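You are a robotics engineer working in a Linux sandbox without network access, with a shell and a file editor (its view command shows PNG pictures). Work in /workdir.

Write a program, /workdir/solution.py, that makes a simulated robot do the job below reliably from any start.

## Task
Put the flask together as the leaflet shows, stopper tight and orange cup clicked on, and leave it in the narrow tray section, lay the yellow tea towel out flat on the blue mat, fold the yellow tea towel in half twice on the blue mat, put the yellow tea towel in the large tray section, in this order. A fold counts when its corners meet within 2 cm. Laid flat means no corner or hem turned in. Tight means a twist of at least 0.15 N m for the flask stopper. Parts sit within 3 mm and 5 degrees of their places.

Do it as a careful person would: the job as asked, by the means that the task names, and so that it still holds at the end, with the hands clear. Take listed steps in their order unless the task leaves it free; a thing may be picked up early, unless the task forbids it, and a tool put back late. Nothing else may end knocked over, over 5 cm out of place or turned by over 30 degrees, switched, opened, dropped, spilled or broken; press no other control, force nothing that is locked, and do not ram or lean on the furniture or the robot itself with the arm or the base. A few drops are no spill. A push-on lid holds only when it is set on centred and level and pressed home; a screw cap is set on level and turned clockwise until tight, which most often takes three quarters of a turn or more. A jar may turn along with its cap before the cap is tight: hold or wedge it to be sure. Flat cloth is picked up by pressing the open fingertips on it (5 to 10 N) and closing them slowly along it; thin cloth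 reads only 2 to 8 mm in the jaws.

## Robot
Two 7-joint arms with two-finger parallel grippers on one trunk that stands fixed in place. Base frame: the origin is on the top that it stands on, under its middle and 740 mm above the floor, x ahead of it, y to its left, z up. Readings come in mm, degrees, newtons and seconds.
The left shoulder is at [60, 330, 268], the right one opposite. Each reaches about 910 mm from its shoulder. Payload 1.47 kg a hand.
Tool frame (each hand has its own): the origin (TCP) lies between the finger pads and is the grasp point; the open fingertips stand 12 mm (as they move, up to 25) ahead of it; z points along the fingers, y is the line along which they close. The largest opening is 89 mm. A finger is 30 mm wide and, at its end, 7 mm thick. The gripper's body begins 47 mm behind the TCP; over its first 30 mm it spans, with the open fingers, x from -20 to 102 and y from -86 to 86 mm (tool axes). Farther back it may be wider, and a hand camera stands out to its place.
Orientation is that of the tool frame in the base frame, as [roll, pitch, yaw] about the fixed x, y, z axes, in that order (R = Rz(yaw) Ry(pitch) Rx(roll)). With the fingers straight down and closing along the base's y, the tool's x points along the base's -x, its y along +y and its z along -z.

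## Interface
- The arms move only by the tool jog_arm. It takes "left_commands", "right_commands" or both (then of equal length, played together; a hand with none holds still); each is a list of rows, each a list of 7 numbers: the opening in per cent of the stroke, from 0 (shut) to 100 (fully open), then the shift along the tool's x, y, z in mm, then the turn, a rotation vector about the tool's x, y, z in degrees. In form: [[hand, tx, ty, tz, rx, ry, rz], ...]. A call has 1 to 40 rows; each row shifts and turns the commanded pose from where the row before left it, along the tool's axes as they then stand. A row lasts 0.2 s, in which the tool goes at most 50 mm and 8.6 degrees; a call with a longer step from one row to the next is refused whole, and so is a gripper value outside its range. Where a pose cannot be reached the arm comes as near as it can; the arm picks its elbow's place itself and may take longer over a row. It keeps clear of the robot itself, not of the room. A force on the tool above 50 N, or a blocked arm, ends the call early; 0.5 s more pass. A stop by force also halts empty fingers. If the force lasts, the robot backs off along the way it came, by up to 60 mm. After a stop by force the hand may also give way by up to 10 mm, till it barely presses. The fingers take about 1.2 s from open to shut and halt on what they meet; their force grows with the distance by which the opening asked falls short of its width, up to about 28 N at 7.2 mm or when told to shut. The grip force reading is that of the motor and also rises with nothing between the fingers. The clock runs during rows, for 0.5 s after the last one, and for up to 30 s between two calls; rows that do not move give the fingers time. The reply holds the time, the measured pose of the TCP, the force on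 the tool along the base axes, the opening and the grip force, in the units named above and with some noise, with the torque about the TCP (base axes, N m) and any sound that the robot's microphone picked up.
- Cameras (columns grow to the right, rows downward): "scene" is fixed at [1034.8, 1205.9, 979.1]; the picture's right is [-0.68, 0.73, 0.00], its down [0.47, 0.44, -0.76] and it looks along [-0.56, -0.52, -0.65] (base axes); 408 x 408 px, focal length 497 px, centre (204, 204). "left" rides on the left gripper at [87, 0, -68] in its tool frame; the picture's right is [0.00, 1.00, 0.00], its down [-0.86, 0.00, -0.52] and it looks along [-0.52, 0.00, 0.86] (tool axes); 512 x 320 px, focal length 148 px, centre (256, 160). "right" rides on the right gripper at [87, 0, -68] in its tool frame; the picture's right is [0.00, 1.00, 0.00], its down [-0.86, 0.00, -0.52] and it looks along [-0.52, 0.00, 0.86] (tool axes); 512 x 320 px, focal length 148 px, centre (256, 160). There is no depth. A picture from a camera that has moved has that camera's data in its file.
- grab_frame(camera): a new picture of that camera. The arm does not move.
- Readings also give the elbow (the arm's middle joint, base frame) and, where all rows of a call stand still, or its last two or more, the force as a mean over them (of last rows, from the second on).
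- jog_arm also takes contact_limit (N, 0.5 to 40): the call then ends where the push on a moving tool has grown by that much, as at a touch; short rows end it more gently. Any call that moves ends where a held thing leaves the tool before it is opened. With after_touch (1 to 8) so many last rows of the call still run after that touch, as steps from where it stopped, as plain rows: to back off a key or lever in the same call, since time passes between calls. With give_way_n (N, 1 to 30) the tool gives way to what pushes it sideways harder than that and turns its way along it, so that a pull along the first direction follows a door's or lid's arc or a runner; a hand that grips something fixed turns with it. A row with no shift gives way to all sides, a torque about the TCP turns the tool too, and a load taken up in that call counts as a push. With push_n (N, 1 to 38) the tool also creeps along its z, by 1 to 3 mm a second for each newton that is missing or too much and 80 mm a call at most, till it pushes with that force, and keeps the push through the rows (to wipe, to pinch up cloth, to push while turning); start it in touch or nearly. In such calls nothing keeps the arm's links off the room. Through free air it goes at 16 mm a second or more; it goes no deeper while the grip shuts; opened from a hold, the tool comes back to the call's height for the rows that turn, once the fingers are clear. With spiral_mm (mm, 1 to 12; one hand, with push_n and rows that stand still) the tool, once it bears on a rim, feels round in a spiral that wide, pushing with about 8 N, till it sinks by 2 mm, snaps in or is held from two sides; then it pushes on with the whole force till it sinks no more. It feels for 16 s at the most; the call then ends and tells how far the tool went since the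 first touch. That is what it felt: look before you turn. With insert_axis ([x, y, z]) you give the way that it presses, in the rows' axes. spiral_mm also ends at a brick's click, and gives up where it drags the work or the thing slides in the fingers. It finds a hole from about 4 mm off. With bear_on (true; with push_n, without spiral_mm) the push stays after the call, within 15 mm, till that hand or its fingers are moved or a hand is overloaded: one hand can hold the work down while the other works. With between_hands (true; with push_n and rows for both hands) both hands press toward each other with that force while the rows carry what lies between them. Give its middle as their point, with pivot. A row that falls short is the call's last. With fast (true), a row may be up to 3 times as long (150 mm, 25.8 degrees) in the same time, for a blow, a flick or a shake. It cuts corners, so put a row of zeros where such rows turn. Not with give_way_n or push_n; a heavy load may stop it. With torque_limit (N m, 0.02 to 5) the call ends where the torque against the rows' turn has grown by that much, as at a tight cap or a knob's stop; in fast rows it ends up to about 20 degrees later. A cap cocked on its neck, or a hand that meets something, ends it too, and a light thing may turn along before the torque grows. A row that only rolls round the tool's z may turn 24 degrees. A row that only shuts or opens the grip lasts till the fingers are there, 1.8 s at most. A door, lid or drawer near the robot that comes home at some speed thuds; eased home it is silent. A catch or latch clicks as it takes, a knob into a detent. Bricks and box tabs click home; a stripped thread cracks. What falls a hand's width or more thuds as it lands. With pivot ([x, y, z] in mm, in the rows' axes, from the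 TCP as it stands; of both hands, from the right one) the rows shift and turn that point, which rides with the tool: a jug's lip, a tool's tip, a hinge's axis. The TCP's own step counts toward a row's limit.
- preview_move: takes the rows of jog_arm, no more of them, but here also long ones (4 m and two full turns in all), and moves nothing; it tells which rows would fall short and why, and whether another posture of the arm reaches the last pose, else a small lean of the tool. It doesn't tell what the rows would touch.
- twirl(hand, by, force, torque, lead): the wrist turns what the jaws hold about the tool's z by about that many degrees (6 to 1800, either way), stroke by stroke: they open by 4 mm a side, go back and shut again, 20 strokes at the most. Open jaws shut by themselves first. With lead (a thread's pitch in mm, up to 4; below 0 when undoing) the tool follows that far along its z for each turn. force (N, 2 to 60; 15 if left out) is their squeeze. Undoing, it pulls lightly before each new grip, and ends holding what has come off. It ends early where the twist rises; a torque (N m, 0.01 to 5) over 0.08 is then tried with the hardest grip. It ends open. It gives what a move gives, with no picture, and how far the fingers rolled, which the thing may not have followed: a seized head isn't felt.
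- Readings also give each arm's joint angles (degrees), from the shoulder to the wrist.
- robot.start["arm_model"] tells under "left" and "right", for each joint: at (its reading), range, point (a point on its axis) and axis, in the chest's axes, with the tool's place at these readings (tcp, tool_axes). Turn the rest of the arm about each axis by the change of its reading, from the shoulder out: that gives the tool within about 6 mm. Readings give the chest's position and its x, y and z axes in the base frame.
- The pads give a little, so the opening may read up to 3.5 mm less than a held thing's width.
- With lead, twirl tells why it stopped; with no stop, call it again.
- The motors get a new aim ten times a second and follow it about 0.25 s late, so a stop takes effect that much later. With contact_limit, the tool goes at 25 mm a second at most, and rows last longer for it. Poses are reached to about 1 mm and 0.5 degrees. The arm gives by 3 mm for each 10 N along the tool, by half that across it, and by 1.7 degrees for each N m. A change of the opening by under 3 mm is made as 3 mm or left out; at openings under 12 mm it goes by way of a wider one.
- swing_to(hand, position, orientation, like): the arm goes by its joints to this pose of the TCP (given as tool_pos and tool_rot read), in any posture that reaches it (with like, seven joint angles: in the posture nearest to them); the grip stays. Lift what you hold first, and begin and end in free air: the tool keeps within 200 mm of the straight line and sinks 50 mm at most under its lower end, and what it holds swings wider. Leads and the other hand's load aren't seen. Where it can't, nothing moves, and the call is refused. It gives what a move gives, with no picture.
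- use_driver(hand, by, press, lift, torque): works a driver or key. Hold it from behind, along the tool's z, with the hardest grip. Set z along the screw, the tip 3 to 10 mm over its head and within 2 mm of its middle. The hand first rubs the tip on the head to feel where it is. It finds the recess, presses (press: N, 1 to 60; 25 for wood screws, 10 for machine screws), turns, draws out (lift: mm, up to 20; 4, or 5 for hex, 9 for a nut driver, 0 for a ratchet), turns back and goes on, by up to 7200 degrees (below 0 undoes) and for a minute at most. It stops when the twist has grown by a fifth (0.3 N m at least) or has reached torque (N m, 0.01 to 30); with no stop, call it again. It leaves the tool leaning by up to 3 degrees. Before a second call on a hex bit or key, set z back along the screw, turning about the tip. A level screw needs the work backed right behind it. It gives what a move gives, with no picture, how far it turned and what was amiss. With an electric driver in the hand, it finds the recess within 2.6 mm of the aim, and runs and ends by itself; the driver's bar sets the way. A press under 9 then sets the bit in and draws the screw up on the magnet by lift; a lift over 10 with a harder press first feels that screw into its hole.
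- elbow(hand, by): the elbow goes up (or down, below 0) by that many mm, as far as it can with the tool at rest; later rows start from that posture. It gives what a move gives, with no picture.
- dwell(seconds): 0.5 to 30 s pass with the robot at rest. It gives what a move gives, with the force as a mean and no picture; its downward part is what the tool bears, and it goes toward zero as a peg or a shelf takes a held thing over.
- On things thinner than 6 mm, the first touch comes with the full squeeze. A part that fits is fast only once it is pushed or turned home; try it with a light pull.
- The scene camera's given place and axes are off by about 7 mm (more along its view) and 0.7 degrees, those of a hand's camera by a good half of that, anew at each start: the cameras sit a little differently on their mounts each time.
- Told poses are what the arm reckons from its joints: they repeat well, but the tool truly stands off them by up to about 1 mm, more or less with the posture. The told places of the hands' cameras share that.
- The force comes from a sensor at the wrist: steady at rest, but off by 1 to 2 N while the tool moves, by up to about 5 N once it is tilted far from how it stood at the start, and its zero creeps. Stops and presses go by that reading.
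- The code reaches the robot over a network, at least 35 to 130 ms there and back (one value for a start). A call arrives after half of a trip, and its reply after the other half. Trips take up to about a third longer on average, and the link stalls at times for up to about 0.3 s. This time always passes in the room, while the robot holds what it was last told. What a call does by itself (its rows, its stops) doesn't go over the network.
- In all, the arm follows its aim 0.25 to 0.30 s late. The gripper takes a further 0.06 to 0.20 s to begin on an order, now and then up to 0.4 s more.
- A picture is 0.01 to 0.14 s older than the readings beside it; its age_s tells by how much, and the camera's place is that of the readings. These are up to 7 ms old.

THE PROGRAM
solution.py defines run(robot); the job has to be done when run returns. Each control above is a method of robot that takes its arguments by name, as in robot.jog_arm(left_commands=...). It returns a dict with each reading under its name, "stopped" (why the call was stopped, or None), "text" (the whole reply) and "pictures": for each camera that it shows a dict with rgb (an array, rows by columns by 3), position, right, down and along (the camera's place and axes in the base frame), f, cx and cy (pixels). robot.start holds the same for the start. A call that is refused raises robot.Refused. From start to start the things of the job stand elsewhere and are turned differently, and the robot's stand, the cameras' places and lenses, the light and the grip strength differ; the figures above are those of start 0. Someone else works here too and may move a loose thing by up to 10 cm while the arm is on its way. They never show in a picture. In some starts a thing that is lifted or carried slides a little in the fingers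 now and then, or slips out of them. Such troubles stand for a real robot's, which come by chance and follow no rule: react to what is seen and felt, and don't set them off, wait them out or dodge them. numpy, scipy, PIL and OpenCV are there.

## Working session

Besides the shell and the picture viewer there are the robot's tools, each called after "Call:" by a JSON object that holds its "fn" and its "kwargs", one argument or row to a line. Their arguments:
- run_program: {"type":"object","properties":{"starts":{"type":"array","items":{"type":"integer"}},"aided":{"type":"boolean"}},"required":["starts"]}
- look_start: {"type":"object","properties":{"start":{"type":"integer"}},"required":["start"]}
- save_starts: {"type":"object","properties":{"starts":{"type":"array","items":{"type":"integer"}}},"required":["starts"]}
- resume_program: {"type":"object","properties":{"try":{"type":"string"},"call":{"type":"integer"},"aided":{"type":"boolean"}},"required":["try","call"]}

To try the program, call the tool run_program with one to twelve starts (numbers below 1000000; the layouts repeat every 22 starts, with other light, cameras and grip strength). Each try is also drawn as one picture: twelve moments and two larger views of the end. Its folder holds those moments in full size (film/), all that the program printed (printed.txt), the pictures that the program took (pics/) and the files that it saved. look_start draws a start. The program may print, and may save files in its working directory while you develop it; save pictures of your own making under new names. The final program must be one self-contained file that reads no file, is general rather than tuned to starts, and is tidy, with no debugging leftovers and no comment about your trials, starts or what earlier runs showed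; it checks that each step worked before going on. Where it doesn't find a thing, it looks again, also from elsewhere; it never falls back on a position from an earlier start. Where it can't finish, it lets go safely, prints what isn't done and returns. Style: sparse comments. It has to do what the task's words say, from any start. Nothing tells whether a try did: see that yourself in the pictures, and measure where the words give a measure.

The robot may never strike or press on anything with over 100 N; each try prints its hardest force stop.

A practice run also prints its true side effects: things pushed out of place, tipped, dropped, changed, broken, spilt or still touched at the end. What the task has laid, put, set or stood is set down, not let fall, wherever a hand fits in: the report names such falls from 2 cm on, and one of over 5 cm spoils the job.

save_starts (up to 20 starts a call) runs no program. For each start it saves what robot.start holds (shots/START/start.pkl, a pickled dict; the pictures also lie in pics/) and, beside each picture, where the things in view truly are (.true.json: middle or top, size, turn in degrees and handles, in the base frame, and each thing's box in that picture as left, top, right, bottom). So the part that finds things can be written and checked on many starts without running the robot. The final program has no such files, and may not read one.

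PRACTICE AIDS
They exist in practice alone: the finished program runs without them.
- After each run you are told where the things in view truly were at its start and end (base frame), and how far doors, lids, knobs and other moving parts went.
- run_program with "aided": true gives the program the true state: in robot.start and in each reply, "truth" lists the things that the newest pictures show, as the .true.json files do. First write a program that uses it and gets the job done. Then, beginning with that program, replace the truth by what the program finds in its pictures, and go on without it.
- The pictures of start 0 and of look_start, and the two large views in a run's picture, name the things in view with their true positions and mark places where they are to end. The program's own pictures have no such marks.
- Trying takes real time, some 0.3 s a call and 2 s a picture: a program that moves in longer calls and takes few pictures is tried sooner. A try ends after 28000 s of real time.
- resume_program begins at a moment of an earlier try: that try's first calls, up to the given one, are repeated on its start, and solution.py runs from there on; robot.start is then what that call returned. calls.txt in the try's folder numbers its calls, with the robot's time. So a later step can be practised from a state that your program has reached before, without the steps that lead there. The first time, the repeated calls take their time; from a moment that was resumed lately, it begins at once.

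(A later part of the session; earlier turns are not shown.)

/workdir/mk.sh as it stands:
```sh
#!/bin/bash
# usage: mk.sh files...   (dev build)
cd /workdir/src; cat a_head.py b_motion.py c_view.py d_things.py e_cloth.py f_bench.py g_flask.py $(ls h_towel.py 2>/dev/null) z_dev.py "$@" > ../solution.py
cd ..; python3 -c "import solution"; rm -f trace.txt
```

```bash
cd /workdir && cat src/a_head.py src/b_motion.py
```

```text
"""Assemble a flask, then spread, fold and stow a tea towel, with two arms."""
from typing import Callable, NamedTuple

import cv2
import numpy as np
from scipy import ndimage, optimize
from scipy.spatial.transform import Rotation

LEFT, RIGHT = 'left', 'right'
UP = np.array([0.0, 0.0, 1.0])


class Trouble(Exception):
    pass


# ---------------------------------------------------------------- geometry

def unit(v):
    v = np.asarray(v, float)
    return v / (np.linalg.norm(v) + 1e-12)


def dist(a, b):
    return float(np.linalg.norm(np.asarray(a, float) - np.asarray(b, float)))


def at(xy, z):
    return np.array([xy[0], xy[1], z], float)


def heading(v):
    return float(np.degrees(np.arctan2(v[1], v[0])))


def direction(angle):
    return np.array([np.cos(np.radians(angle)), np.sin(np.radians(angle))])


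def wrap(angle, period=360.0):
    return (angle + period / 2) % period - period / 2


def turn(rotvec):
    return Rotation.from_rotvec(rotvec, degrees=True).as_matrix()


def rotvec(matrix):
    return Rotation.from_matrix(matrix).as_rotvec(degrees=True)


def frame(z, x):
    z = unit(z)
    x = unit(np.asarray(x, float) - z * np.dot(x, z))
    return np.column_stack([x, np.cross(z, x), z])


def down(yaw, lean=0.0, toward=0.0):
    """Fingers down, camera on the side `yaw`, tips leaning by `lean` to the side `toward`."""
    return turn(at(direction(toward - 90), 0) * lean) @ frame(-UP, at(direction(yaw), 0))


# ---------------------------------------------------------------- arms

ELBOW_LIMIT = -105      # the elbows keep ahead of this x, clear of the window


class Chain:
    """Kinematics of one arm in the base frame."""

    def __init__(self, model, chest):
        self.zero = np.array(model['at'], float)
        self.range = np.array(model['range'], float)
        self.points = np.array(model['point'], float) + chest
        self.axes = np.array([unit(a) for a in model['axis']])
        self.tcp = np.array(model['tcp'], float) + chest
        self.tool = Rotation.from_matrix(np.array(model['tool_axes'], float).T).as_matrix()
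        self.base = self.points[0, :2]
        self.sense = np.sign(self.axes[0, 2])

    def forward(self, q):
        rot, shift = np.eye(3), np.zeros(3)
        points, axes = [], []
        steps = Rotation.from_rotvec(self.axes * (q - self.zero)[:, None], degrees=True).as_matrix()
        for point, axis, step in zip(self.points, self.axes, steps):
            points.append(rot @ point + shift)
            axes.append(rot @ axis)
            shift = shift + rot @ (point - step @ point)
            rot = rot @ step
        return rot @ self.tcp + shift, rot @ self.tool, np.array(points), np.array(axes)

    def inverse(self, pos, rot):
        """Joint angles for a pose with the elbow up, or None when it is not within easy reach."""
        wrist = pos - 200 * rot[:, 2]
        q = np.array([self.sense * heading(wrist[:2] - self.base), 0, 0, 110, 0, 70, 0], float)
        free = [0, 1, 3, 4, 5, 6]
        for count in range(60):
            p, r, points, axes = self.forward(q)
            if count == 0:
                x = r.T @ rot[:, 0]
                q[6] = heading(x) * np.sign(axes[6] @ r[:, 2])
                continue
            error = np.r_[pos - p, 200 * np.radians(rotvec(rot @ r.T))]
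            if np.linalg.norm(error) < 0.5:
                q[6] = wrap(q[6])
                inside = (q > self.range[:, 0] + 6) & (q < self.range[:, 1] - 6)
                return q if inside.all() and 25 < q[3] < 163 and points[3, 0] > ELBOW_LIMIT else None
            jac = np.vstack([np.cross(axes, p - points).T, 200 * axes.T])[:, free]
            step = np.degrees(np.linalg.solve(jac.T @ jac + 100 * np.eye(6), jac.T @ error))
            q[free] += step * min(1.0, 20 / np.abs(step).max())
        return None

    def roll_between(self, q0, q1):
        rots = [self.forward(q0 + (q1 - q0) * s)[1] for s in np.linspace(0, 1, 9)]
        return sum(rotvec(a.T @ b)[2] for a, b in zip(rots, rots[1:]))


class Arms:
    """Moves the hands to poses given in the base frame."""

    def __init__(self, robot):
        self.robot = robot
        self.state = robot.start
        chest = np.array(robot.start['chest position'], float)
        self.chain = {h: Chain(robot.start['arm_model'][h], chest) for h in (LEFT, RIGHT)} \
            if 'arm_model' in robot.start else load_chains()
        self.grip = {h: self.percent(self.width(h)) if self.width(h) > 9 else 0.0 for h in (LEFT, RIGHT)}
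        self.aim = {h: (self.pos(h), self.rot(h)) for h in (LEFT, RIGHT)}

    def pos(self, hand):
        return np.array(self.state[hand + '_tool_pos'], float)

    def rot(self, hand):
        return Rotation.from_euler('xyz', self.state[hand + '_tool_rot'], degrees=True).as_matrix()

    def joints(self, hand):
        return np.array(self.state[hand + '_joint angles'], float)

    def width(self, hand):
        return float(self.state[hand + '_grip_width'])

    def force(self, hand):
        return np.array(self.state[hand + '_force'], float)

    def outward(self, hand, xy):
        return heading(np.asarray(xy)[:2] - self.chain[hand].base)

    @staticmethod
    def percent(width):
        return float(np.clip(width / 0.89, 0, 100))

    def call(self, name, aims=None, **args):
        """Call the robot, and keep track of the poses that the next rows start from."""
        self.state = getattr(self.robot, name)(**args)
        trace(self, name, args)
        for hand, aim in (aims or {}).items():
            near = aim and dist(aim[0], self.pos(hand)) < 3 and np.abs(rotvec(aim[1].T @ self.rot(hand))).max() < 2
            self.aim[hand] = aim if near and not self.state['stopped'] else (self.pos(hand), self.rot(hand))
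        return self.state

    def jog(self, rows, aims=None, **options):
        commands = {h + '_commands': [[float(v) for v in row] for row in r] for h, r in rows.items()}
        return self.call('jog_arm', aims or dict.fromkeys(rows), **commands, **options)

    def still(self, hand, count=1):
        return [[self.grip[hand], 0, 0, 0, 0, 0, 0]] * count

    def set_grip(self, widths):
        for hand, width in widths.items():
            self.grip[hand] = self.percent(width)
        return self.jog({h: self.still(h) for h in widths}, {h: self.aim[h] for h in widths})

    def leg(self, hand, start, goal, joints, around):
        """A function from 0..1 to poses, the number of rows it needs, and the joints at its end."""
        (p0, r0), (p1, r1) = start, goal
        chain = self.chain[hand]
        swing = np.cross(UP, r0.T @ r1[:, 2])
        swing = unit(swing) * np.degrees(np.arctan2(np.linalg.norm(swing), r0[:, 2] @ r1[:, 2]))
        roll = rotvec((r0 @ turn(swing)).T @ r1)[2]
        if around or abs(roll) > 20:
            end = chain.inverse(p1, r1)
            if end is not None:
                roll += 360 * round((chain.roll_between(joints, end) - roll) / 360)
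                joints = end
        a, b = p0[:2] - chain.base, p1[:2] - chain.base

        def pose(s):
            p = p0 + (p1 - p0) * s
            if around:
                radius = np.linalg.norm(a) * (1 - s) + np.linalg.norm(b) * s
                p[:2] = chain.base + radius * direction(heading(a) * (1 - s) + heading(b) * s)
            return p, r0 @ turn(swing * s) @ turn(UP * roll * s)

        marks = [pose(s)[0] for s in np.linspace(0, 1, 9)]
        length = 8 * max(dist(u, v) for u, v in zip(marks, marks[1:]))
        return pose, length, np.hypot(np.linalg.norm(swing), roll), joints

    def move(self, ways, step=45.0, around=False, hold=0, **options):
        """Lead each hand through its list of (position, orientation); the hands keep in step."""
        poses = {h: [self.aim[h]] for h in ways}
        joints = {h: self.joints(h) for h in ways}
        for goals in zip(*ways.values()):
            legs, count = {}, 1
            for hand, (p, r) in zip(ways, goals):
                start = poses[hand][-1]
                goal = np.asarray(p, float), start[1] if r is None else r
                legs[hand], length, angle, joints[hand] = self.leg(hand, start, goal, joints[hand], around)
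                count = max(count, int(np.ceil(length / step)), int(np.ceil(angle / 8.2)))
            for hand in ways:
                poses[hand] += [legs[hand](i / count) for i in range(1, count + 1)]
        rows = {h: [[self.grip[h], *(r0.T @ (p1 - p0)), *rotvec(r0.T @ r1)]
                    for (p0, r0), (p1, r1) in zip(way, way[1:])] + self.still(h, hold)
                for h, way in poses.items()}
        for first in range(0, len(rows[next(iter(rows))]), 40):
            aims = {h: way[:first + 41][-1] for h, way in poses.items()}
            self.jog({h: r[first:first + 40] for h, r in rows.items()}, aims, **options)
            if self.state['stopped']:
                return False
        return all(dist(self.pos(h), poses[h][-1][0]) < 8 for h in ways)

    def go(self, hand, pos, rot=None, **options):
        return self.move({hand: [(pos, rot)]}, **options)

    def rise(self, hand, z):
        if self.pos(hand)[2] < z - 3:
            self.go(hand, at(self.aim[hand][0], z))

    def swing(self, hand, pos, rot):
        """Go by the joints to a pose, ending with the elbow up."""
        pos = np.asarray(pos, float)
        like = self.chain[hand].inverse(pos, rot)
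        if like is None:
            raise Trouble(f'the {hand} hand does not reach {pos.round()}')
        pitch = -np.arcsin(np.clip(rot[2, 0], -1, 1))
        yaw = np.arctan2(rot[1, 0], rot[0, 0]) if np.hypot(*rot[:2, 0]) > 1e-6 else 0.0
        rest = (turn(UP * np.degrees(yaw)) @ turn([0, np.degrees(pitch), 0])).T @ rot
        angles = np.degrees([np.arctan2(rest[2, 1], rest[1, 1]), pitch, yaw])
        self.call('swing_to', {hand: (pos, rot)}, hand=hand, position=pos.tolist(), orientation=angles.tolist(),
                  like=like.tolist())

    def tidy(self, hand):
        """Bring a drifted elbow back up."""
        if abs(self.joints(hand)[2]) > 25 or self.state[hand + '_elbow'][0] < ELBOW_LIMIT:
            self.call('elbow', {hand: self.aim[hand]}, hand=hand, by=150)

    def travel(self, hand, pos, rot, over):
        """Go to a pose, crossing the table no lower than `over`."""
        if dist(self.pos(hand)[:2], pos[:2]) < 20:
            over = 0
        self.rise(hand, over)
        self.swing(hand, at(pos, max(over, pos[2])), rot)
        if over > pos[2]:
            self.go(hand, pos, hold=1)

    def upright(self, hand, pos, yaw):
        """Fingers down, or leaning as little as the reach allows."""
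        for lean in (0, 10, -10, 20, -20, 30, -30, 40, -40, 50):
            rot = down(yaw, lean, self.outward(hand, pos))
            if self.chain[hand].inverse(np.asarray(pos, float), rot) is not None:
                return rot
        raise Trouble(f'the {hand} hand does not reach {np.round(pos)}')

    def feel(self, hand, z, limit=3):
        """Go straight down to z, or to the first touch; tell whether there was one."""
        self.go(hand, at(self.aim[hand][0], z), step=5, contact_limit=limit)
        return bool(self.state['stopped'])

    def push(self, hand, force, **options):
        return self.jog({hand: self.still(hand, 5)}, push_n=force, **options)

    def tips(self, hand):
        """Height of the fingertips of a hand that points down."""
        return self.pos(hand)[2] - fingers(self.width(hand))

    def picture(self, camera):
        reply = self.robot.grab_frame(camera=camera)
        record(self, camera, reply)
        return reply['pictures'][camera]


def fingers(width):
    """How far the fingertips stand ahead of the TCP at an opening."""
    return float(np.interp(width, [25, 40, 58, 75, 89], [25, 24, 21, 17, 12]))
```

```bash
cd /workdir && cat src/c_view.py src/d_things.py
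```

```text
# ---------------------------------------------------------------- pictures

class Lens:
    """What has been learnt about one hand camera: its mounting error and its colour cast."""

    def __init__(self):
        self.mount = np.zeros(6)
        self.gain = np.ones(3)


class View:
    """A picture with its pinhole camera."""

    def __init__(self, picture, lens):
        self.lens = lens
        self.rgb = np.asarray(picture['rgb'], np.float32)
        self.told_origin = np.array(picture['position'], float)
        self.told_axes = np.array([picture['right'], picture['down'], picture['along']], float)
        self.f = float(picture['f'])
        self.centre = np.array([picture['cx'], picture['cy']], float) - 0.5

    def pose(self):
        return self.told_origin + self.lens.mount[:3] @ self.told_axes, turn(self.lens.mount[3:]) @ self.told_axes

    def project(self, points):
        origin, axes = self.pose()
        local = (np.asarray(points, float) - origin) @ axes.T
        return self.centre + self.f * local[..., :2] / np.maximum(local[..., 2:], 1e-3)

    def on_plane(self, pixels, z):
        origin, axes = self.pose()
        flat = (np.asarray(pixels, float) - self.centre) / self.f
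        ray = np.concatenate([flat, np.ones_like(flat[..., :1])], -1) @ axes
        return origin + ray * (z - origin[2]) / ray[..., 2:]

    def sample(self, points):
        """Balanced colours at a 2-d array of points, and which points are seen past the gripper."""
        pixels = self.project(points).astype(np.float32)
        colours = cv2.remap(self.rgb, pixels[..., 0], pixels[..., 1], cv2.INTER_LINEAR,
                            borderMode=cv2.BORDER_REPLICATE)
        across, below = np.moveaxis(np.abs(pixels - (self.centre[0], 0)), -1, 0)
        slope = (below - self.centre[1]) / self.f
        gripper = (slope > 0.11) & (across / self.f < 0.42 + 1.15 * slope)
        seen = (across < self.centre[0] - 1) & (pixels[..., 1] > 1) & (slope < 0.72) & ~gripper
        return (colours + 6) * self.lens.gain, seen


class Grid:
    """A level raster of points in the base frame."""

    def __init__(self, low, high, cell):
        self.low, self.cell = np.array(low[:2], float), cell
        self.xy = np.stack(np.meshgrid(*[np.arange(a, b, cell) for a, b in zip(self.low, high)], indexing='ij'), -1)

    def points(self, z):
        return np.dstack([self.xy, np.full(self.xy.shape[:2], float(z))])

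    def place(self, index):
        return self.low + self.cell * np.asarray(index, float)

    def within(self, xy, radius):
        return np.linalg.norm(self.xy - np.asarray(xy)[:2], axis=-1) < radius

    def outline(self, mask):
        """The boundary of the largest patch of a mask, in mm."""
        contours = cv2.findContours(mask.astype(np.uint8), cv2.RETR_EXTERNAL, cv2.CHAIN_APPROX_NONE)[0]
        if not contours:
            return np.zeros((0, 2))
        return self.place(max(contours, key=cv2.contourArea)[:, 0, ::-1])


TABLE = Grid((60, -60), (540, 980), 2.0)


def chroma(colours):
    """Red over blue and red over green, as logarithms."""
    logs = np.log(colours)
    return logs[..., 0] - logs[..., 2], logs[..., 0] - logs[..., 1]


def disc(radius):
    return cv2.getStructuringElement(cv2.MORPH_ELLIPSE, (2 * radius + 1, 2 * radius + 1))


def morph(mask, operation, radius):
    return cv2.morphologyEx(mask.astype(np.uint8), operation, disc(radius)) > 0


class Box:
    """A rectangle on the table; its first side runs nearest to the x axis."""

    def __init__(self, centre, size, yaw):
        self.centre, self.size, self.yaw = np.array(centre, float), np.array(size, float), float(yaw)
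        self.axes = np.array([direction(yaw), direction(yaw + 90)])

    @classmethod
    def around(cls, points):
        centre, size, yaw = cv2.minAreaRect(np.asarray(points, np.float32))
        quarters = round(yaw / 90)
        return cls(centre, size[::-1] if quarters % 2 else size, yaw - 90 * quarters)

    def local(self, xy):
        return (np.asarray(xy)[..., :2] - self.centre) @ self.axes.T

    def world(self, local):
        return self.centre + np.asarray(local, float) @ self.axes

    def outside(self, xy):
        return np.max(np.abs(self.local(xy)) - self.size / 2, axis=-1)

    def corner(self, signs):
        return self.world(self.size / 2 * signs)


def balance(views):
    """Set the camera's gains so that the commonest near-grey, the table top, comes out grey."""
    tints = []
    for view in views:
        colours, seen = view.sample(TABLE.points(0))
        tints.append(np.dstack(chroma(cv2.blur(colours, (5, 5))))[seen])
    counts, warm, red = np.histogram2d(*np.concatenate(tints).T, bins=60, range=[(-0.3, 0.3)] * 2)
    i, j = np.unravel_index(np.argmax(ndimage.gaussian_filter(counts, 1.5)), counts.shape)
    gain = np.array([0, red[j] + 0.005, warm[i] + 0.005])
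    views[0].lens.gain *= np.exp(gain - gain.mean())


def vote(views, test, z=0, grid=TABLE):
    """For each cell, the share of the views seeing it whose colour there passes a test."""
    passed, seen_by = 0, 0
    for view in views:
        colours, seen = view.sample(grid.points(z))
        passed = passed + (seen & test(*chroma(cv2.blur(colours, (3, 3)))))
        seen_by = seen_by + seen
    return passed / np.maximum(seen_by, 1)


def is_blue(warm, red):
    return (warm < -0.15) & (warm < red - 0.08)


def is_yellow(warm, red):
    return (warm > 0.55) & (red < 0.42 * warm) & (red > 0)


def rough_mat(views):
    mask = morph((vote(views, is_blue) > 0.4) | (vote(views, is_yellow) > 0.3), cv2.MORPH_CLOSE, 5)
    outline = TABLE.outline(morph(mask & (TABLE.xy[..., 0] < 490), cv2.MORPH_OPEN, 20))
    if len(outline) < 400:
        raise Trouble('the mat is not in sight')
    return Box.around(outline)


def mat_edges(view, mat, reach):
    """Pixels where blue meets grey along the mat's sides, each with its axis and side."""
    found = []
    steps = np.linspace(-reach, reach, 41)
    for axis, side in ((0, 1), (0, -1), (1, 1), (1, -1)):
        along = np.arange(-mat.size[1 - axis] / 2 + 15, mat.size[1 - axis] / 2 - 15, 2.0)
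        local = np.zeros((len(along), len(steps), 2))
        local[..., axis] = side * (mat.size[axis] / 2 + steps)
        local[..., 1 - axis] = along[:, None]
        points = np.dstack([mat.world(local), np.ones(local.shape[:2])])
        colours, seen = view.sample(points)
        colours = ndimage.uniform_filter1d(colours, 7, axis=0)
        warm, red = chroma(colours)
        for row in range(3, len(along) - 3, 5):
            inner, outer = np.median(warm[row, :8]), np.median(warm[row, -8:])
            if not seen[row].all() or inner > -0.25 or abs(outer) > 0.1 or np.abs(red[row, -8:]).max() > 0.1:
                continue
            if warm[row].max() > 0.15 or np.ptp(np.log(colours[row, -8:, 1])) > 0.2:
                continue
            level = colours[row, :, 2] - colours[row, :, 0]
            step = np.argmin(np.convolve(level, [1] * 4 + [-1] * 4, 'valid')[4:-4]) + 8
            high, low = level[step - 8:step - 4].mean(), level[step + 4:step + 8].mean()
            if high - low > 6:
                place = step - 4.5 + np.sum((level[step - 4:step + 4] - low) / (high - low))
                point = points[row, 0] + (points[row, 1] - points[row, 0]) * place
                found.append([*view.project(point), axis, side])
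    return np.array(found).reshape(-1, 4)


def calibrate(views, mat, learn_mat):
    """Fit the camera's mounting, and the mat if asked, so that the mat's sides agree in all views."""
    lens = views[0].lens
    for reach in (30, 14, 10):
        edges = [mat_edges(view, mat, reach) for view in views]
        known = np.r_[mat.centre, mat.size, mat.yaw]

        def misfit(guess):
            lens.mount = guess[:6]
            box = Box(guess[6:8], guess[8:10], guess[10])
            errors = [guess[:3] / 8, guess[3:6] / 0.8, (guess[6:] - known) * (0.02 if learn_mat else 50)]
            for view, found in zip(views, edges):
                points = view.on_plane(found[:, :2], 1)
                axis = found[:, 2].astype(int)
                gap = box.local(points)[np.arange(len(axis)), axis] * found[:, 3] - box.size[axis] / 2
                errors.append(gap * 300 / np.linalg.norm(points - view.told_origin, axis=1))
            return np.concatenate(errors)

        fit = optimize.least_squares(misfit, np.r_[lens.mount, known], loss='soft_l1', f_scale=0.7, diff_step=None)
        lens.mount = fit.x[:6]
        mat = Box(fit.x[6:8], fit.x[8:10], fit.x[10])
        log('calib', reach, [len(e) for e in edges], lens.mount.round(2), fit.x[6:].round(1), np.median(np.abs(fit.fun)).round(2))
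    return mat


# ---------------------------------------------------------------- flask parts and tray

class Part(NamedTuple):
    """An upright round part, in mm."""
    name: str
    tinted: Callable
    width: float
    height: float
    rims: tuple         # radii of the circles that its top shows
    depth: float        # how far down the fingertips take it
    set_on: float       # its top above the flask's foot when it is let go
    home: float         # its top above the flask's foot when it is in place


def is_grey(warm, red):
    return (np.abs(warm) < 0.35) & (np.abs(red) < 0.2)


def is_green(warm, red):
    return (red < -0.2) & (warm > red)


def is_orange(warm, red):
    return (red > 0.15) & (red > 0.45 * warm)


BODY = Part('flask body', is_green, 58, 136, (12.5, 15.5), 56, 136, 136)
STRAINER = Part('strainer', is_grey, 22, 42, (9.0, 11.3), 18, 156, 146)
STOPPER = Part('stopper', is_grey, 39, 31, (18.5,), 22, 156, 149)
WHITE_CUP = Part('white cup', is_grey, 47, 40, (22.0,), 26, 157, 157)
ORANGE_CUP = Part('orange cup', is_orange, 58, 52, (27.5,), 32, 169, 164)
FLASK = ORANGE_CUP._replace(name='flask', height=164, depth=56)
PARTS = BODY, ORANGE_CUP, WHITE_CUP, STOPPER, STRAINER


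def roundness(view, grid, z, radius, width):
    """How well the edges seen at height z run along a circle about each cell (-1 to 1), and where it is seen."""
    colours, seen = view.sample(grid.points(z))
    logs = cv2.GaussianBlur(np.log(colours), (0, 0), 0.7 * width / grid.cell)
    dx, dy = np.gradient(logs, grid.cell, axis=(0, 1))
    weight = seen / ((dx * dx + dy * dy).sum(2) + (0.06 / width) ** 2)
    steps = np.arange(-int((radius + 3 * width) / grid.cell), int((radius + 3 * width) / grid.cell) + 1) * grid.cell
    x, y = np.meshgrid(steps, steps, indexing='ij')
    ring = np.exp(-0.5 * ((np.hypot(x, y) - radius) / width) ** 2)
    ring /= ring.sum()
    angle = 2 * np.arctan2(y, x)
    score = (cv2.filter2D((dx * dx - dy * dy).sum(2) * weight, -1, ring * np.cos(angle))
             + cv2.filter2D(2 * (dx * dy).sum(2) * weight, -1, ring * np.sin(angle)))
    return score, cv2.filter2D(seen.astype(float), -1, ring)


def peak(grid, score):
    i, j = np.unravel_index(np.argmax(score), score.shape)
    near = score[max(i - 1, 0):i + 2, max(j - 1, 0):j + 2]
    shift = np.zeros(2)
    if near.shape == (3, 3):
        for axis, (a, b, c) in enumerate((near[:, 1], near[1, :])):
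            shift[axis] = 0.5 * (a - c) / min(a - 2 * b + c, -1e-9)
    return grid.place((i, j) + shift), float(score[i, j])


def part_map(views, part, grid):
    rim = np.mean(part.rims)
    scores, seen = zip(*[roundness(view, grid, part.height, rim, 1.6) for view in views])
    score = sum(scores) / np.maximum(sum(seen), 1.5)
    tint = vote(views, part.tinted, 0.3 * part.height if part is BODY else part.height, grid)
    tint = ndimage.uniform_filter(tint, int(1.3 * rim / grid.cell))
    return score * np.clip(tint / 0.5, 0.2, 1)


def find_parts(views, parts, taken=()):
    """Where each part most likely stands; `taken` lists (place, radius) where none can be."""
    places, taken = {}, list(taken)
    for part in parts:
        score = part_map(views, part, TABLE)
        for xy, radius in taken:
            score[TABLE.within(xy, radius + part.width / 2 - 4)] = 0
        xy, best = peak(TABLE, score)
        log('part', part.name, xy.round(1), round(best, 2))
        if best > 0.3:
            places[part] = xy
            taken.append((xy, part.width / 2))
    return places


def find_top(view, part, near, z):
    """The middle of a part's top circle close to a guess, or None."""
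    grid = Grid(near - 60, near + 60, 0.6)
    score = np.mean([roundness(view, grid, z, rim, 0.8)[0] for rim in part.rims], axis=0)
    xy, best = peak(grid, np.where(grid.within(near, 12), score, 0))
    log('top', part.name, xy.round(1), round(best, 2))
    return xy if best > 0.3 and dist(xy, near) < 11 else None


TRAY_SIZE, TRAY_HEIGHT, TRAY_FLOOR = np.array([345.0, 220.0]), 28, 6
NARROW_AT, DIVIDER_AT, LARGE_AT = -127, -85, 42


def is_brown(warm, red):
    return (warm > 0.2) & (red > 0.1) & (red > 0.42 * warm)


def find_tray(views):
    """The tray, turned so that its first axis runs from the narrow section to the large one."""
    brown = np.minimum(vote(views, is_brown, 0), vote(views, is_brown, TRAY_HEIGHT))
    outline = TABLE.outline(morph(morph(brown > 0.7, cv2.MORPH_CLOSE, 3), cv2.MORPH_OPEN, 25))
    if len(outline) < 300:
        raise Trouble('the tray is not in sight')
    rough = Box.around(outline)

    def misfit(pose):
        return Box(pose[:2], pose[3:], pose[2]).outside(outline)

    first = np.r_[rough.centre, rough.yaw + (0 if rough.size[0] > rough.size[1] else 90), TRAY_SIZE]
    pose = optimize.least_squares(misfit, first, loss='cauchy').x
    if np.abs(pose[3:] - TRAY_SIZE).max() > 25:
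        raise Trouble('the tray is partly hidden')
    trays = [Box(pose[:2], TRAY_SIZE, pose[2] + flip) for flip in (0, 180)]
    log('tray', pose.round(1), [divider_contrast(views, tray) for tray in trays])
    return max(trays, key=lambda tray: divider_contrast(views, tray))


def divider_contrast(views, tray):
    local = Grid((DIVIDER_AT - 20, -80), (DIVIDER_AT + 20, 80), 2.0)
    points = np.dstack([tray.world(local.xy), local.points(TRAY_HEIGHT)[..., 2]])
    spreads = [np.ptp(np.log(colours).mean((1, 2))) for colours, seen in (view.sample(points) for view in views)
               if seen.all()]
    return float(np.mean(spreads)) if spreads else 0.0
```

```bash
cd /workdir && cat src/e_cloth.py src/f_bench.py src/g_flask.py
```

```text
# ---------------------------------------------------------------- the towel in pictures

def is_cream(warm, red):
    return (warm > 0.1) & (red < 0.42 * warm + 0.03) & (red > -0.05)


def towel_mask(view, mat, z=3, grid=TABLE):
    colours, seen = view.sample(grid.points(z))
    warm, red = chroma(colours)
    yellow = morph(is_yellow(warm, red) & seen & (grid.xy[..., 1] < 925), cv2.MORPH_OPEN, 1)
    pale = is_cream(warm, red) | ((mat.outside(grid.xy) < -6) & (warm > 0) & (red > -0.05))
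    near = morph(yellow, cv2.MORPH_DILATE, round(16 / grid.cell))
    mask = morph(morph(yellow, cv2.MORPH_CLOSE, round(9 / grid.cell)) | (pale & near & seen), cv2.MORPH_OPEN, 1)
    labels, count = ndimage.label(mask)
    if not count:
        return mask
    sizes = ndimage.sum(yellow, labels, range(1, count + 1))
    return ndimage.binary_fill_holes(labels == 1 + np.argmax(sizes))


class Shape:
    """The towel's silhouette on the table."""

    def __init__(self, view, mat):
        self.mask = towel_mask(view, mat)
        self.cells = TABLE.xy[self.mask]
        self.outline = TABLE.outline(self.mask)
        if len(self.cells) < 500:
            raise Trouble('the towel is not in sight')
        self.centre = self.cells.mean(0)

    def inward(self, xy, radius=55):
        """The heading from a point of the outline into the cloth."""
        return heading(self.cells[np.linalg.norm(self.cells - xy, axis=1) < radius].mean(0) - xy)

    def corners(self, radius=36, sharpest=0.37):
        """Points of the outline with little cloth about them."""
        kernel = disc(round(radius / TABLE.cell)).astype(np.float32)
        cover = cv2.filter2D(self.mask.astype(np.float32), -1, kernel / kernel.sum(), borderType=cv2.BORDER_CONSTANT)
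        cover = cover[tuple(np.round((self.outline - TABLE.low) / TABLE.cell).astype(int).T)]
        found = []
        for i in np.argsort(cover):
            if cover[i] < sharpest and all(dist(self.outline[i], xy) > 45 for xy in found):
                found.append(self.outline[i])
        return found

    def farthest(self, xy):
        return self.outline[np.argmax(np.linalg.norm(self.outline - xy, axis=1))]


# ---------------------------------------------------------------- the work place

PARK = at((330, -120), 300), down(50)
LEFT_VIEWS = [((330, 600, 260), 90), ((350, 620, 260), 0), ((330, 600, 240), -90), ((345, 380, 360), 0)]
RIGHT_VIEWS = [((350, 130, 240), 90), ((350, 130, 300), 0), ((380, 100, 200), -70)]


class Bench:
    """The arms with their cameras, and where the mat and the tray are."""

    def __init__(self, robot):
        self.arms = Arms(robot)
        self.lens = {LEFT: Lens(), RIGHT: Lens(), "scene": Lens()}
        self.mat = self.tray = None

    def look(self, hand):
        return View(self.arms.picture(hand), self.lens[hand])

    def tour(self, hand, poses, shift=(0, 0, 0)):
        views = []
        for pos, yaw in poses:
            self.arms.rise(hand, 230 if self.arms.pos(hand)[0] > 200 else 330)
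            self.arms.swing(hand, np.add(pos, shift), down(yaw))
            views.append(self.look(hand))
        return views

    def park(self):
        self.arms.rise(RIGHT, 170)
        self.arms.swing(RIGHT, *PARK)

    def survey(self):
        """Look the table over with both hands and true up their cameras; gives the left hand's views."""
        views = self.tour(LEFT, LEFT_VIEWS[:2])
        others = self.tour(RIGHT, RIGHT_VIEWS)
        self.park()
        views += self.tour(LEFT, LEFT_VIEWS[2:])
        close = self.tour(LEFT, [((400, 400, 180), 130)])
        balance(views)
        balance(others)
        self.mat = calibrate(views + close, rough_mat(views), learn_mat=True)
        calibrate(others, self.mat, learn_mat=False)
        self.tray = find_tray(views)
        return views


# ---------------------------------------------------------------- the flask

HOLD_HEADING, HOLD_HEIGHT = 100.0, 65.0
WORK_YAW = HOLD_HEADING - 180


class FlaskWork:
    """The left hand builds the flask on a free spot while the right hand holds its body."""

    def __init__(self, bench, views):
        self.bench, self.arms = bench, bench.arms
        self.places = find_parts(views, PARTS)
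        self.spot = self.free_spot(TABLE.xy[towel_mask(views[-1], bench.mat)])
        self.foot = 1.0 if bench.mat.outside(self.spot) < 25 else 0.0
        self.neck = self.spot
        self.in_hand = np.zeros(3)

    def free_spot(self, towel):
        things = np.vstack([towel[::7], *self.places.values()])
        low = self.bench.mat.centre[1] - self.bench.mat.size[1] / 2

        def room(xy):
            hand = xy - np.outer(np.arange(0, 200, 20), direction(HOLD_HEADING))
            return min(np.linalg.norm(things[:, None] - hand, axis=2).min(), 120) - 0.2 * dist(xy, (435, low + 140))

        return max((np.array([x, y]) for x in (420, 435, 470) for y in np.arange(low + 90, 300, 15)), key=room)

    def inspect(self, part, near, top):
        """Two pictures half a turn apart give a top's middle in line with the tool; None if it is not there."""
        arms, found = self.arms, []
        outward = arms.outward(LEFT, near)
        now = wrap(heading(arms.rot(LEFT)[:, 0]) - arms.outward(LEFT, arms.pos(LEFT)))
        for side in (90, -90) if now > 0 else (-90, 90):
            if found:
                arms.settle(LEFT, at(near, top + 90), down(outward + side))
            else:
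                arms.travel(LEFT, at(near, top + 90), down(outward + side), over=225)
            found.append(find_top(self.bench.look(LEFT), part, near, top))
            if found[-1] is None:
                return None
        tr(part)
        return np.mean(found, axis=0) if dist(*found) < 12 else None

    def locate(self, part):
        for attempt in range(4):
            if part in self.places:
                xy = self.inspect(part, self.places[part], part.height)
                if xy is not None:
                    self.places[part] = xy
                    return xy
            views = self.bench.tour(LEFT, LEFT_VIEWS, shift=(25 * attempt, -30 * attempt, 0))
            missing = [p for p in PARTS if p in self.places or p is part]
            self.places = find_parts(views, missing, [(self.spot, 45)])
        raise Trouble(f'the {part.name} was not found')

    def grasp_yaw(self, part, xy, opening):
        """The turn of the hand that leaves its fingers most room."""
        def room(yaw):
            tips = np.array([xy + direction(yaw + 90) * side * (opening / 2 + out) + direction(yaw) * along
                             for side in (-1, 1) for out in (0, 12) for along in (-15, 0, 15)])
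            gaps = [np.linalg.norm(tips - place, axis=1).min() - other.width / 2
                    for other, place in self.places.items() if other is not part]
            return min(14, self.bench.tray.outside(tips).min(), *gaps) - 0.02 * abs(yaw)
        return 0 if part is BODY else max(range(-80, 101, 10), key=room)

    def holds(self, part):
        return abs(self.arms.width(LEFT) - part.width + 1) < 4

    def grasp(self, part, top, yaw, opening):
        arms = self.arms
        arms.grip[LEFT] = arms.percent(opening)
        level = top[2] - part.depth + fingers(part.width)
        arms.settle(LEFT, at(top, top[2] + 40), down(yaw))
        if not arms.feel(LEFT, level, 4) and arms.settle(LEFT, at(top, level)):
            arms.set_grip({LEFT: 0})
            if self.holds(part):
                self.in_hand = arms.rot(LEFT).T @ (top - arms.pos(LEFT)) * (1, 0, 1)
                return True
            arms.set_grip({LEFT: opening})
        arms.rise(LEFT, top[2] + 90)
        return False

    def pick(self, part):
        for _ in range(4):
            xy = self.locate(part)
            opening = min(part.width + 24, 89)
            if self.grasp(part, at(xy, part.height), self.grasp_yaw(part, xy, opening), opening):
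                return
        raise Trouble(f'the {part.name} could not be gripped')

    def carry(self, part, top, yaw):
        """Bring the held part's top to a place, over the other things; tell whether it is still held."""
        arms, rot = self.arms, down(yaw)
        goal = top - rot @ self.in_hand
        over = max(goal[2], 75 + part.height + self.in_hand[2])
        for pos, turned in ((at(arms.pos(LEFT), over), None), (at(goal, over), rot)):
            arms.go(LEFT, pos, turned, step=35, around=True)
            if not self.holds(part):
                return False
        arms.tidy(LEFT)
        arms.settle(LEFT, goal, rot)
        return self.holds(part)

    def top_held(self):
        return self.arms.pos(LEFT)[2] - self.in_hand[2]

    def let_go(self, part):
        self.arms.set_grip({LEFT: min(part.width + 20, 89)})
        self.arms.go(LEFT, at(self.arms.pos(LEFT), self.top_held() + 45), step=25)

    def stand(self, part, xy, floor, yaw):
        """Carry the held part to a place and stand it there."""
        if not self.carry(part, at(xy, floor + part.height + 40), yaw):
            return False
        self.arms.feel(LEFT, floor + part.height + self.in_hand[2] - 6, 4)
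        log('stand', part.name, self.top_held() - part.height - floor)
        held = self.holds(part)
        self.let_go(part)
        return held

    def hold_pose(self, back, z):
        along = at(direction(HOLD_HEADING), 0)
        return at(self.spot, z) - along * back, frame(along, UP)

    def set_up(self):
        """Stand the body on the work spot and take it in the right hand."""
        arms = self.arms
        for _ in range(3):
            self.pick(BODY)
            if not arms.swing(RIGHT, *self.hold_pose(200, 210)):
                raise Trouble('the right hand cannot turn to the flask')
            if self.stand(BODY, self.spot, self.foot, WORK_YAW):
                self.places[BODY] = self.spot
                self.spot = self.locate(BODY)
                break
        del self.places[BODY]
        arms.go(RIGHT, *self.hold_pose(75, HOLD_HEIGHT), step=30)
        arms.settle(RIGHT, *self.hold_pose(6, HOLD_HEIGHT), step=15, contact_limit=5)
        arms.set_grip({RIGHT: 0})
        if abs(arms.width(RIGHT) - BODY.width) > 5:
            raise Trouble('the right hand missed the flask')
        self.neck = self.inspect(BODY, self.spot, self.foot + BODY.height)
        if self.neck is None:
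            raise Trouble('the neck of the flask was not found')

    def set_on(self, part, stack):
        """Fetch a part and lower it onto the flask, whose top is at `stack`."""
        arms = self.arms
        for _ in range(4):
            self.pick(part)
            if self.carry(part, at(self.neck, self.foot + stack + part.height + 12), WORK_YAW):
                break
        else:
            raise Trouble(f'the {part.name} keeps slipping away')
        del self.places[part]
        goal = self.foot + part.set_on
        level = goal + self.in_hand[2] - (0 if part is STRAINER else 4)
        for _ in range(3):
            touched = arms.feel(LEFT, level)
            log('set on', part.name, touched, self.top_held() - goal); tr(part)
            if self.top_held() < goal + 6:
                return
            arms.push(LEFT, 9, spiral_mm=5)
        raise Trouble(f'the {part.name} does not go on')

    def press(self, part, force):
        """Press on the flask's top with the shut fingertips; tell whether the part is home."""
        arms = self.arms
        arms.grip[LEFT] = 0
        arms.settle(LEFT, at(self.neck, self.foot + part.set_on + 45), down(WORK_YAW))
        arms.set_grip({LEFT: 0})
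        arms.feel(LEFT, self.foot + part.home + 18, 2)
        if force:
            arms.push(LEFT, force)
        top = arms.tips(LEFT) - self.foot
        log('press', part.name, top, top - part.home); tr(part)
        arms.rise(LEFT, self.foot + part.home + 60)
        return abs(top - part.home) < 3

    def screw(self):
        arms = self.arms
        arms.push(LEFT, 8)
        for _ in range(3):
            arms.call('twirl', hand=LEFT, by=1000, force=28, torque=0.3, lead=3)
            log(arms.state['text'][-600:]); tr(STOPPER)
            if 'twist' in arms.state['text']:
                break
        arms.grip[LEFT] = arms.percent(arms.width(LEFT))
        arms.set_grip({LEFT: 0})
        arms.jog({LEFT: [[0, 0, 0, 0, 0, 0, 3]] * 10}, torque_limit=0.3)
        log('moment', arms.state['left_moment']); tr(STOPPER)

    def stow(self):
        arms, bench = self.arms, self.bench
        if not self.grasp(FLASK, at(self.neck, self.foot + FLASK.height), WORK_YAW, 82):
            raise Trouble('the flask could not be gripped')
        arms.set_grip({RIGHT: 89})
        arms.go(RIGHT, *self.hold_pose(75, HOLD_HEIGHT), step=30)
        arms.go(RIGHT, *self.hold_pose(200, 210))
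        self.stand(FLASK, bench.tray.world((NARROW_AT, 0)), TRAY_FLOOR, 0)
        arms.rise(LEFT, 260)
        arms.swing(RIGHT, *PARK)
        bench.look(LEFT)
        for part in PARTS: tr(part)

    def run(self):
        self.set_up()
        stack = BODY.height
        for part in STRAINER, STOPPER, WHITE_CUP, ORANGE_CUP:
            self.set_on(part, stack)
            if part is STOPPER:
                self.screw()
            if part is ORANGE_CUP:
                self.arms.push(LEFT, 14)
            self.let_go(part)
            self.press(part, 26 if part is ORANGE_CUP else 0)
            stack = part.home
        self.stow()
```

```bash
cd /workdir && cat src/h_towel.py src/z_dev.py src/x7.py src/x6.py; cat dev.py; cat last.sh; cat mont.py
```

```text
# ---------------------------------------------------------------- the towel

INSET = 22          # from a corner to the middle of its pinch
LOW = 32            # TCP height at which a pinched corner lies just over the table


class TowelWork:
    def __init__(self, bench):
        self.bench, self.arms, self.mat = bench, bench.arms, bench.mat
        self.middle = float(np.clip(330, self.mat.centre[1] - 35, self.mat.centre[1] + 35))
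        self.flip = {}

    def see(self, hand, pos, yaw=0):
        self.arms.travel(hand, np.array(pos, float), down(yaw), over=130)
        shape = Shape(self.bench.look(hand), self.mat)
        tw()
        return shape

    def overview(self):
        return self.see(LEFT, (345, self.middle, 330))

    def pose(self, hand, xy, z, into):
        """The pose of a hand whose corner opens toward the heading `into`."""
        return at(xy, z), self.arms.upright(hand, at(xy, z), into + self.flip[hand])

    def holds(self, hand):
        return self.arms.width(hand) > 0.5

    def pinch(self, spots, later=None):
        """Pinch up cloth; spots gives a (point, heading into the cloth) for each hand."""
        arms = self.arms
        for hand, (xy, into) in spots.items():
            outward = arms.outward(hand, xy)
            self.flip[hand] = min((0, 180), key=lambda f: max(abs(wrap(into + f - outward)),
                                                              abs(wrap(later[hand] + f - outward)) if later else 0))
            arms.grip[hand] = arms.percent(32)
            arms.travel(hand, *self.pose(hand, xy, 130, into), over=130)
        arms.move({h: [self.pose(h, xy, 75, into)] for h, (xy, into) in spots.items()})
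        for hand, (xy, into) in spots.items():
            arms.go(hand, *self.pose(hand, xy, 33, into), step=5, contact_limit=4)
        arms.jog({h: arms.still(h, 4) for h in spots}, push_n=7)
        half = arms.percent(16)
        arms.grip.update(dict.fromkeys(spots, 0.0))
        arms.jog({h: [[half, 0, 0, 0, 0, 0, 0]] + arms.still(h, 2) for h in spots}, push_n=7)
        log('pinch', {h: (np.round(xy), round(into), arms.width(h), near_corner(xy)) for h, (xy, into) in spots.items()})
        return all(self.holds(h) for h in spots)

    def spot(self, shape, corner):
        into = shape.inward(corner)
        return corner + INSET * direction(into), into

    def release(self, *hands):
        arms = self.arms
        arms.set_grip(dict.fromkeys(hands, 36))
        arms.move({h: [(at(arms.pos(h), 130), None)] for h in hands})

    def lead(self, ways, step=35, **options):
        """Lead the held corners through lists of (point, height, heading into the cloth)."""
        done = self.arms.move({h: [self.pose(h, *mark) for mark in way] for h, way in ways.items()}, step, **options)
        for hand in ways:
            self.arms.tidy(hand)
        return done

    def string_out(self):
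        """Hang the towel from the left hand, then draw it out across the mat."""
        arms = self.arms
        start, end = np.array([465, self.middle - 290]), np.array([215, self.middle + 210])
        into = heading(start - end)
        here = arms.pos(LEFT)[:2]
        arms.rise(LEFT, 120)
        arms.swing(LEFT, *self.pose(LEFT, (400, np.clip(here[1], 200, 450)), 490, into))
        marks = [(0, 490), (0.25, 430), (0.7, 170), (0.9, 60), (1, 45)]
        self.lead({LEFT: [(start + (end - start) * s, z, into) for s, z in marks]})
        return self.holds(LEFT)

    def pair(self, x, z, span, into):
        return {LEFT: ((x, self.middle + span / 2), z, into[0]), RIGHT: ((x, self.middle - span / 2), z, into[1])}

    def lead_pair(self, marks, span, into, **options):
        poses = [self.pair(x, z, span, into) for x, z in marks]
        return self.lead({h: [pose[h] for pose in poses] for h in (LEFT, RIGHT)}, **options)

    def stretch(self, x, z, into, most):
        """Lift both held corners and draw them apart until the cloth is taut; gives the span."""
        arms = self.arms
        span = dist(arms.pos(LEFT)[:2], arms.pos(RIGHT)[:2]) - 15
        arms.move({h: [(at(arms.pos(h), 100), None)] for h in (LEFT, RIGHT)})
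        self.lead_pair([(x, z)], span, into, hold=1)
        arms.move({h: [(self.pair(x, z, most, into)[h][0] + (z,), None)] for h in (LEFT, RIGHT)}, step=4, contact_limit=3)
        span = arms.pos(LEFT)[1] - arms.pos(RIGHT)[1] - 2
        log('span', span, arms.state['stopped'], arms.width(LEFT), arms.width(RIGHT))
        return span

    def lay(self, span, way):
        """Lay the hanging towel down while the hands go away from the robot (way 1) or toward it (-1)."""
        into = (-90 - 45 * way, 90 + 45 * way)
        marks = [(-170, 300), (-110, 270), (40, 120), (105, 45), (128, LOW)]
        self.lead_pair([(312 + way * x, z) for x, z in marks], span, into)

    def run(self):
        arms, bench = self.arms, self.bench
        shape = self.overview()
        corner = shape.farthest(shape.centre)
        for _ in range(3):
            if self.pinch({LEFT: self.spot(shape, corner)}, {LEFT: -70}) and self.string_out():
                shape = self.see(RIGHT, (350, self.middle - 190, 280))
                corner = shape.farthest(arms.pos(LEFT)[:2])
                log('length', dist(corner, arms.pos(LEFT)[:2]))
                if dist(corner, arms.pos(LEFT)[:2]) > 400 and self.pinch({RIGHT: self.spot(shape, corner)}, {RIGHT: 90}):
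                    break
            self.release(LEFT, RIGHT)
            bench.park()
            shape = self.overview()
            corner = shape.farthest(arms.pos(LEFT)[:2] + (0, 300))
        span = self.stretch(470, 290, (-90, 90), 500)
        bench.look('scene')
        self.lead_pair([(480, 250), (420, 220), (280, 80), (220, 40)], span, (-90, 90))
        self.release(RIGHT)
        shape = self.see(RIGHT, (370, self.middle - 150, 280))
        held = arms.pos(LEFT)[:2]
        corners = [c for c in shape.corners() if c[0] > held[0] + 110]
        log('flaps', [(c, round(dist(c, held)), near_corner(c)) for c in corners])
        corner = min(corners, key=lambda c: abs(dist(c, held) - 380))
        self.pinch({RIGHT: self.spot(shape, corner)}, {RIGHT: 135})
        span = self.stretch(300, 320, (-135, 135), 410)
        bench.look('scene')
        self.lay(span, 1)
        self.release(LEFT, RIGHT)
        bench.park()
        for way in (-1, 1):
            shape = self.overview()
            box = Box.around(shape.outline)
            log('box', box.centre.round(), box.size.round(), round(box.yaw), round(len(shape.cells) * 4 / box.size.prod(), 3))
            spots = {h: self.spot(shape, shape.farthest(shape.centre - 1000 * unit((way, side)))) for h, side in ((LEFT, 1), (RIGHT, -1))}
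            self.pinch(spots, {LEFT: -90 - 45 * way, RIGHT: 90 + 45 * way})
            span = self.stretch(312, 320, (-90 - 45 * way, 90 + 45 * way), 410)
            self.lay(span, way)
            self.release(LEFT, RIGHT)
            bench.park()
        shape = self.overview()
        box = Box.around(shape.outline)
        log('box', box.centre.round(), box.size.round(), round(box.yaw), round(len(shape.cells) * 4 / box.size.prod(), 3))

# ---- dev only
import time, pickle
T0 = time.time()
import os
LOG = open('trace.txt', 'a')
START = int(os.getcwd().split('start')[-1].split('_')[0]) if 'start' in os.getcwd() else 0
def log(*a):
    print(*a, file=LOG, flush=True)
def load_chains():
    s = pickle.load(open('/workdir/shots/1/start.pkl', 'rb'))
    return {h: Chain(s['arm_model'][h], np.array(s['chest position'])) for h in (LEFT, RIGHT)}
NCALL = [0]
def trace(arms, name, args):
    s = arms.state
    hands = [h for h in (LEFT, RIGHT) if h + '_commands' in args or args.get('hand') == h] or [LEFT, RIGHT]
    known = ('t:', 'left_', 'right_', 'chest', 'left joints allow', 'right joints allow', 'stops so far', 'hardest press', 'the left forearm leant XX')
    extra = [l for l in s['text'].split('\n') if not l.startswith(known)]
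    opts = {k: v for k, v in args.items() if not k.endswith('_commands') and k not in ('hand', 'position', 'orientation', 'like')}
    line = '  [%.1f|%.0f] %s %s' % (s['t'], time.time() - T0, name, opts or '')
    for h in hands:
        line += ' %s p%s r%s F%s M%s w%.1f g%.0f q%s' % (h[0].upper(), s[h + '_tool_pos'], [round(v) for v in s[h + '_tool_rot']], s[h + '_force'], s[h + '_moment'][2], s[h + '_grip_width'], s[h + '_grasp_force'], [round(v) for v in s[h + '_joint angles']])
    log(line.replace(', ', ','), [e[:150] for e in extra] or '')

TRUTH = {}
NPIC = [0]
def record(arms, camera, reply, tag=''):
    seen = {t['name']: t for t in reply.get('truth', [])}
    TRUTH.update(seen)
    arms.truth = TRUTH
    os.makedirs('data', exist_ok=True)
    NPIC[0] += 1
    keep = {k: v for k, v in reply.items() if k not in ('pictures', 'text', 'truth')}
    pickle.dump(dict(camera=camera, picture=reply['pictures'][camera], truth=dict(TRUTH), seen=list(seen), state=keep), open('data/%03d.pkl' % NPIC[0], 'wb'))
    log('  PIC', NPIC[0], camera)
TNAME = {'strainer': 'tea strainer', 'stopper': 'flask stopper', 'flask': 'orange cup'}
def tr(part):
    t = TRUTH.get(TNAME.get(part.name, part.name))
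    if t: log('   TRUTH', part.name, t['centre'], t['tilt'], t['yaw'], t['foot_top_z'])
def tw():
    t = TRUTH.get('yellow tea towel')
    if t: log('   TOWEL', [[int(v) for v in c] for c in t['own_corners']], t['lies_open'], t['top_z'])
def near_corner(xy):
    t = TRUTH.get('yellow tea towel')
    if not t: return None
    d = [dist(c[:2], xy) for c in t['own_corners']]
    return 'c%d@%d' % (np.argmin(d), min(d))

def run(robot):
    bench = Bench(robot)
    try:
        bench.survey()
        TowelWork(bench).run()
    except Trouble as why:
        print(why)

def run(robot):
    bench = Bench(robot)
    try:
        FlaskWork(bench, bench.survey()).run()
    except Trouble as why:
        print(why)
import pickle,sys,numpy as np,cv2,glob,os,time
def log(*a):
    if VERBOSE[0]: print(*a)
VERBOSE=[True]
for f in ['a_head','b_motion','c_view','d_things','e_cloth']:
    if os.path.exists(f'/workdir/src/{f}.py'): exec(compile(open(f'/workdir/src/{f}.py').read(),f,'exec'))
def load(run,k): return pickle.load(open(f'/workdir/runs/{run}/data/{k:03d}.pkl','rb'))
def top_image(v,grid=None,z=0):
    c,seen=v.sample((grid or TABLE).points(z)); c=np.clip(c,0,255)*np.where(seen,1,0.3)[...,None]
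    return np.ascontiguousarray(c.astype(np.uint8)[::-1,::-1,::-1])
#!/bin/bash
ls -d /workdir/runs/*/ | sort -V | tail -${1:-1}
import sys,cv2,glob,numpy as np,os
def montage(files,out,w=512,cols=3):
    ims=[]
    for f in files:
        im=cv2.imread(f) if isinstance(f,str) else f
        s=w/max(im.shape[1],im.shape[0]*1.25); im=cv2.resize(im,None,fx=s,fy=s,interpolation=cv2.INTER_AREA if s<1 else cv2.INTER_CUBIC)
        if isinstance(f,str): cv2.putText(im,os.path.basename(f)[:-4],(3,14),0,0.5,(0,0,255),1)
        ims.append(im)
    rows=[]
    for i in range(0,len(ims),cols):
        r=ims[i:i+cols]; H=max(a.shape[0] for a in r)
        row=np.zeros((H,w*cols,3),np.uint8)
        for j,a in enumerate(r): row[:a.shape[0],j*w:j*w+a.shape[1]]=a
        rows.append(row)
    cv2.imwrite(out,np.vstack(rows))
if __name__=='__main__':
    w=int(sys.argv[1]); cols=int(sys.argv[2]); montage(sys.argv[3:],'/workdir/viz/m.png',w,cols)
```

```bash
cd /workdir && ./mk.sh x7.py
```

```text
(no output)
```

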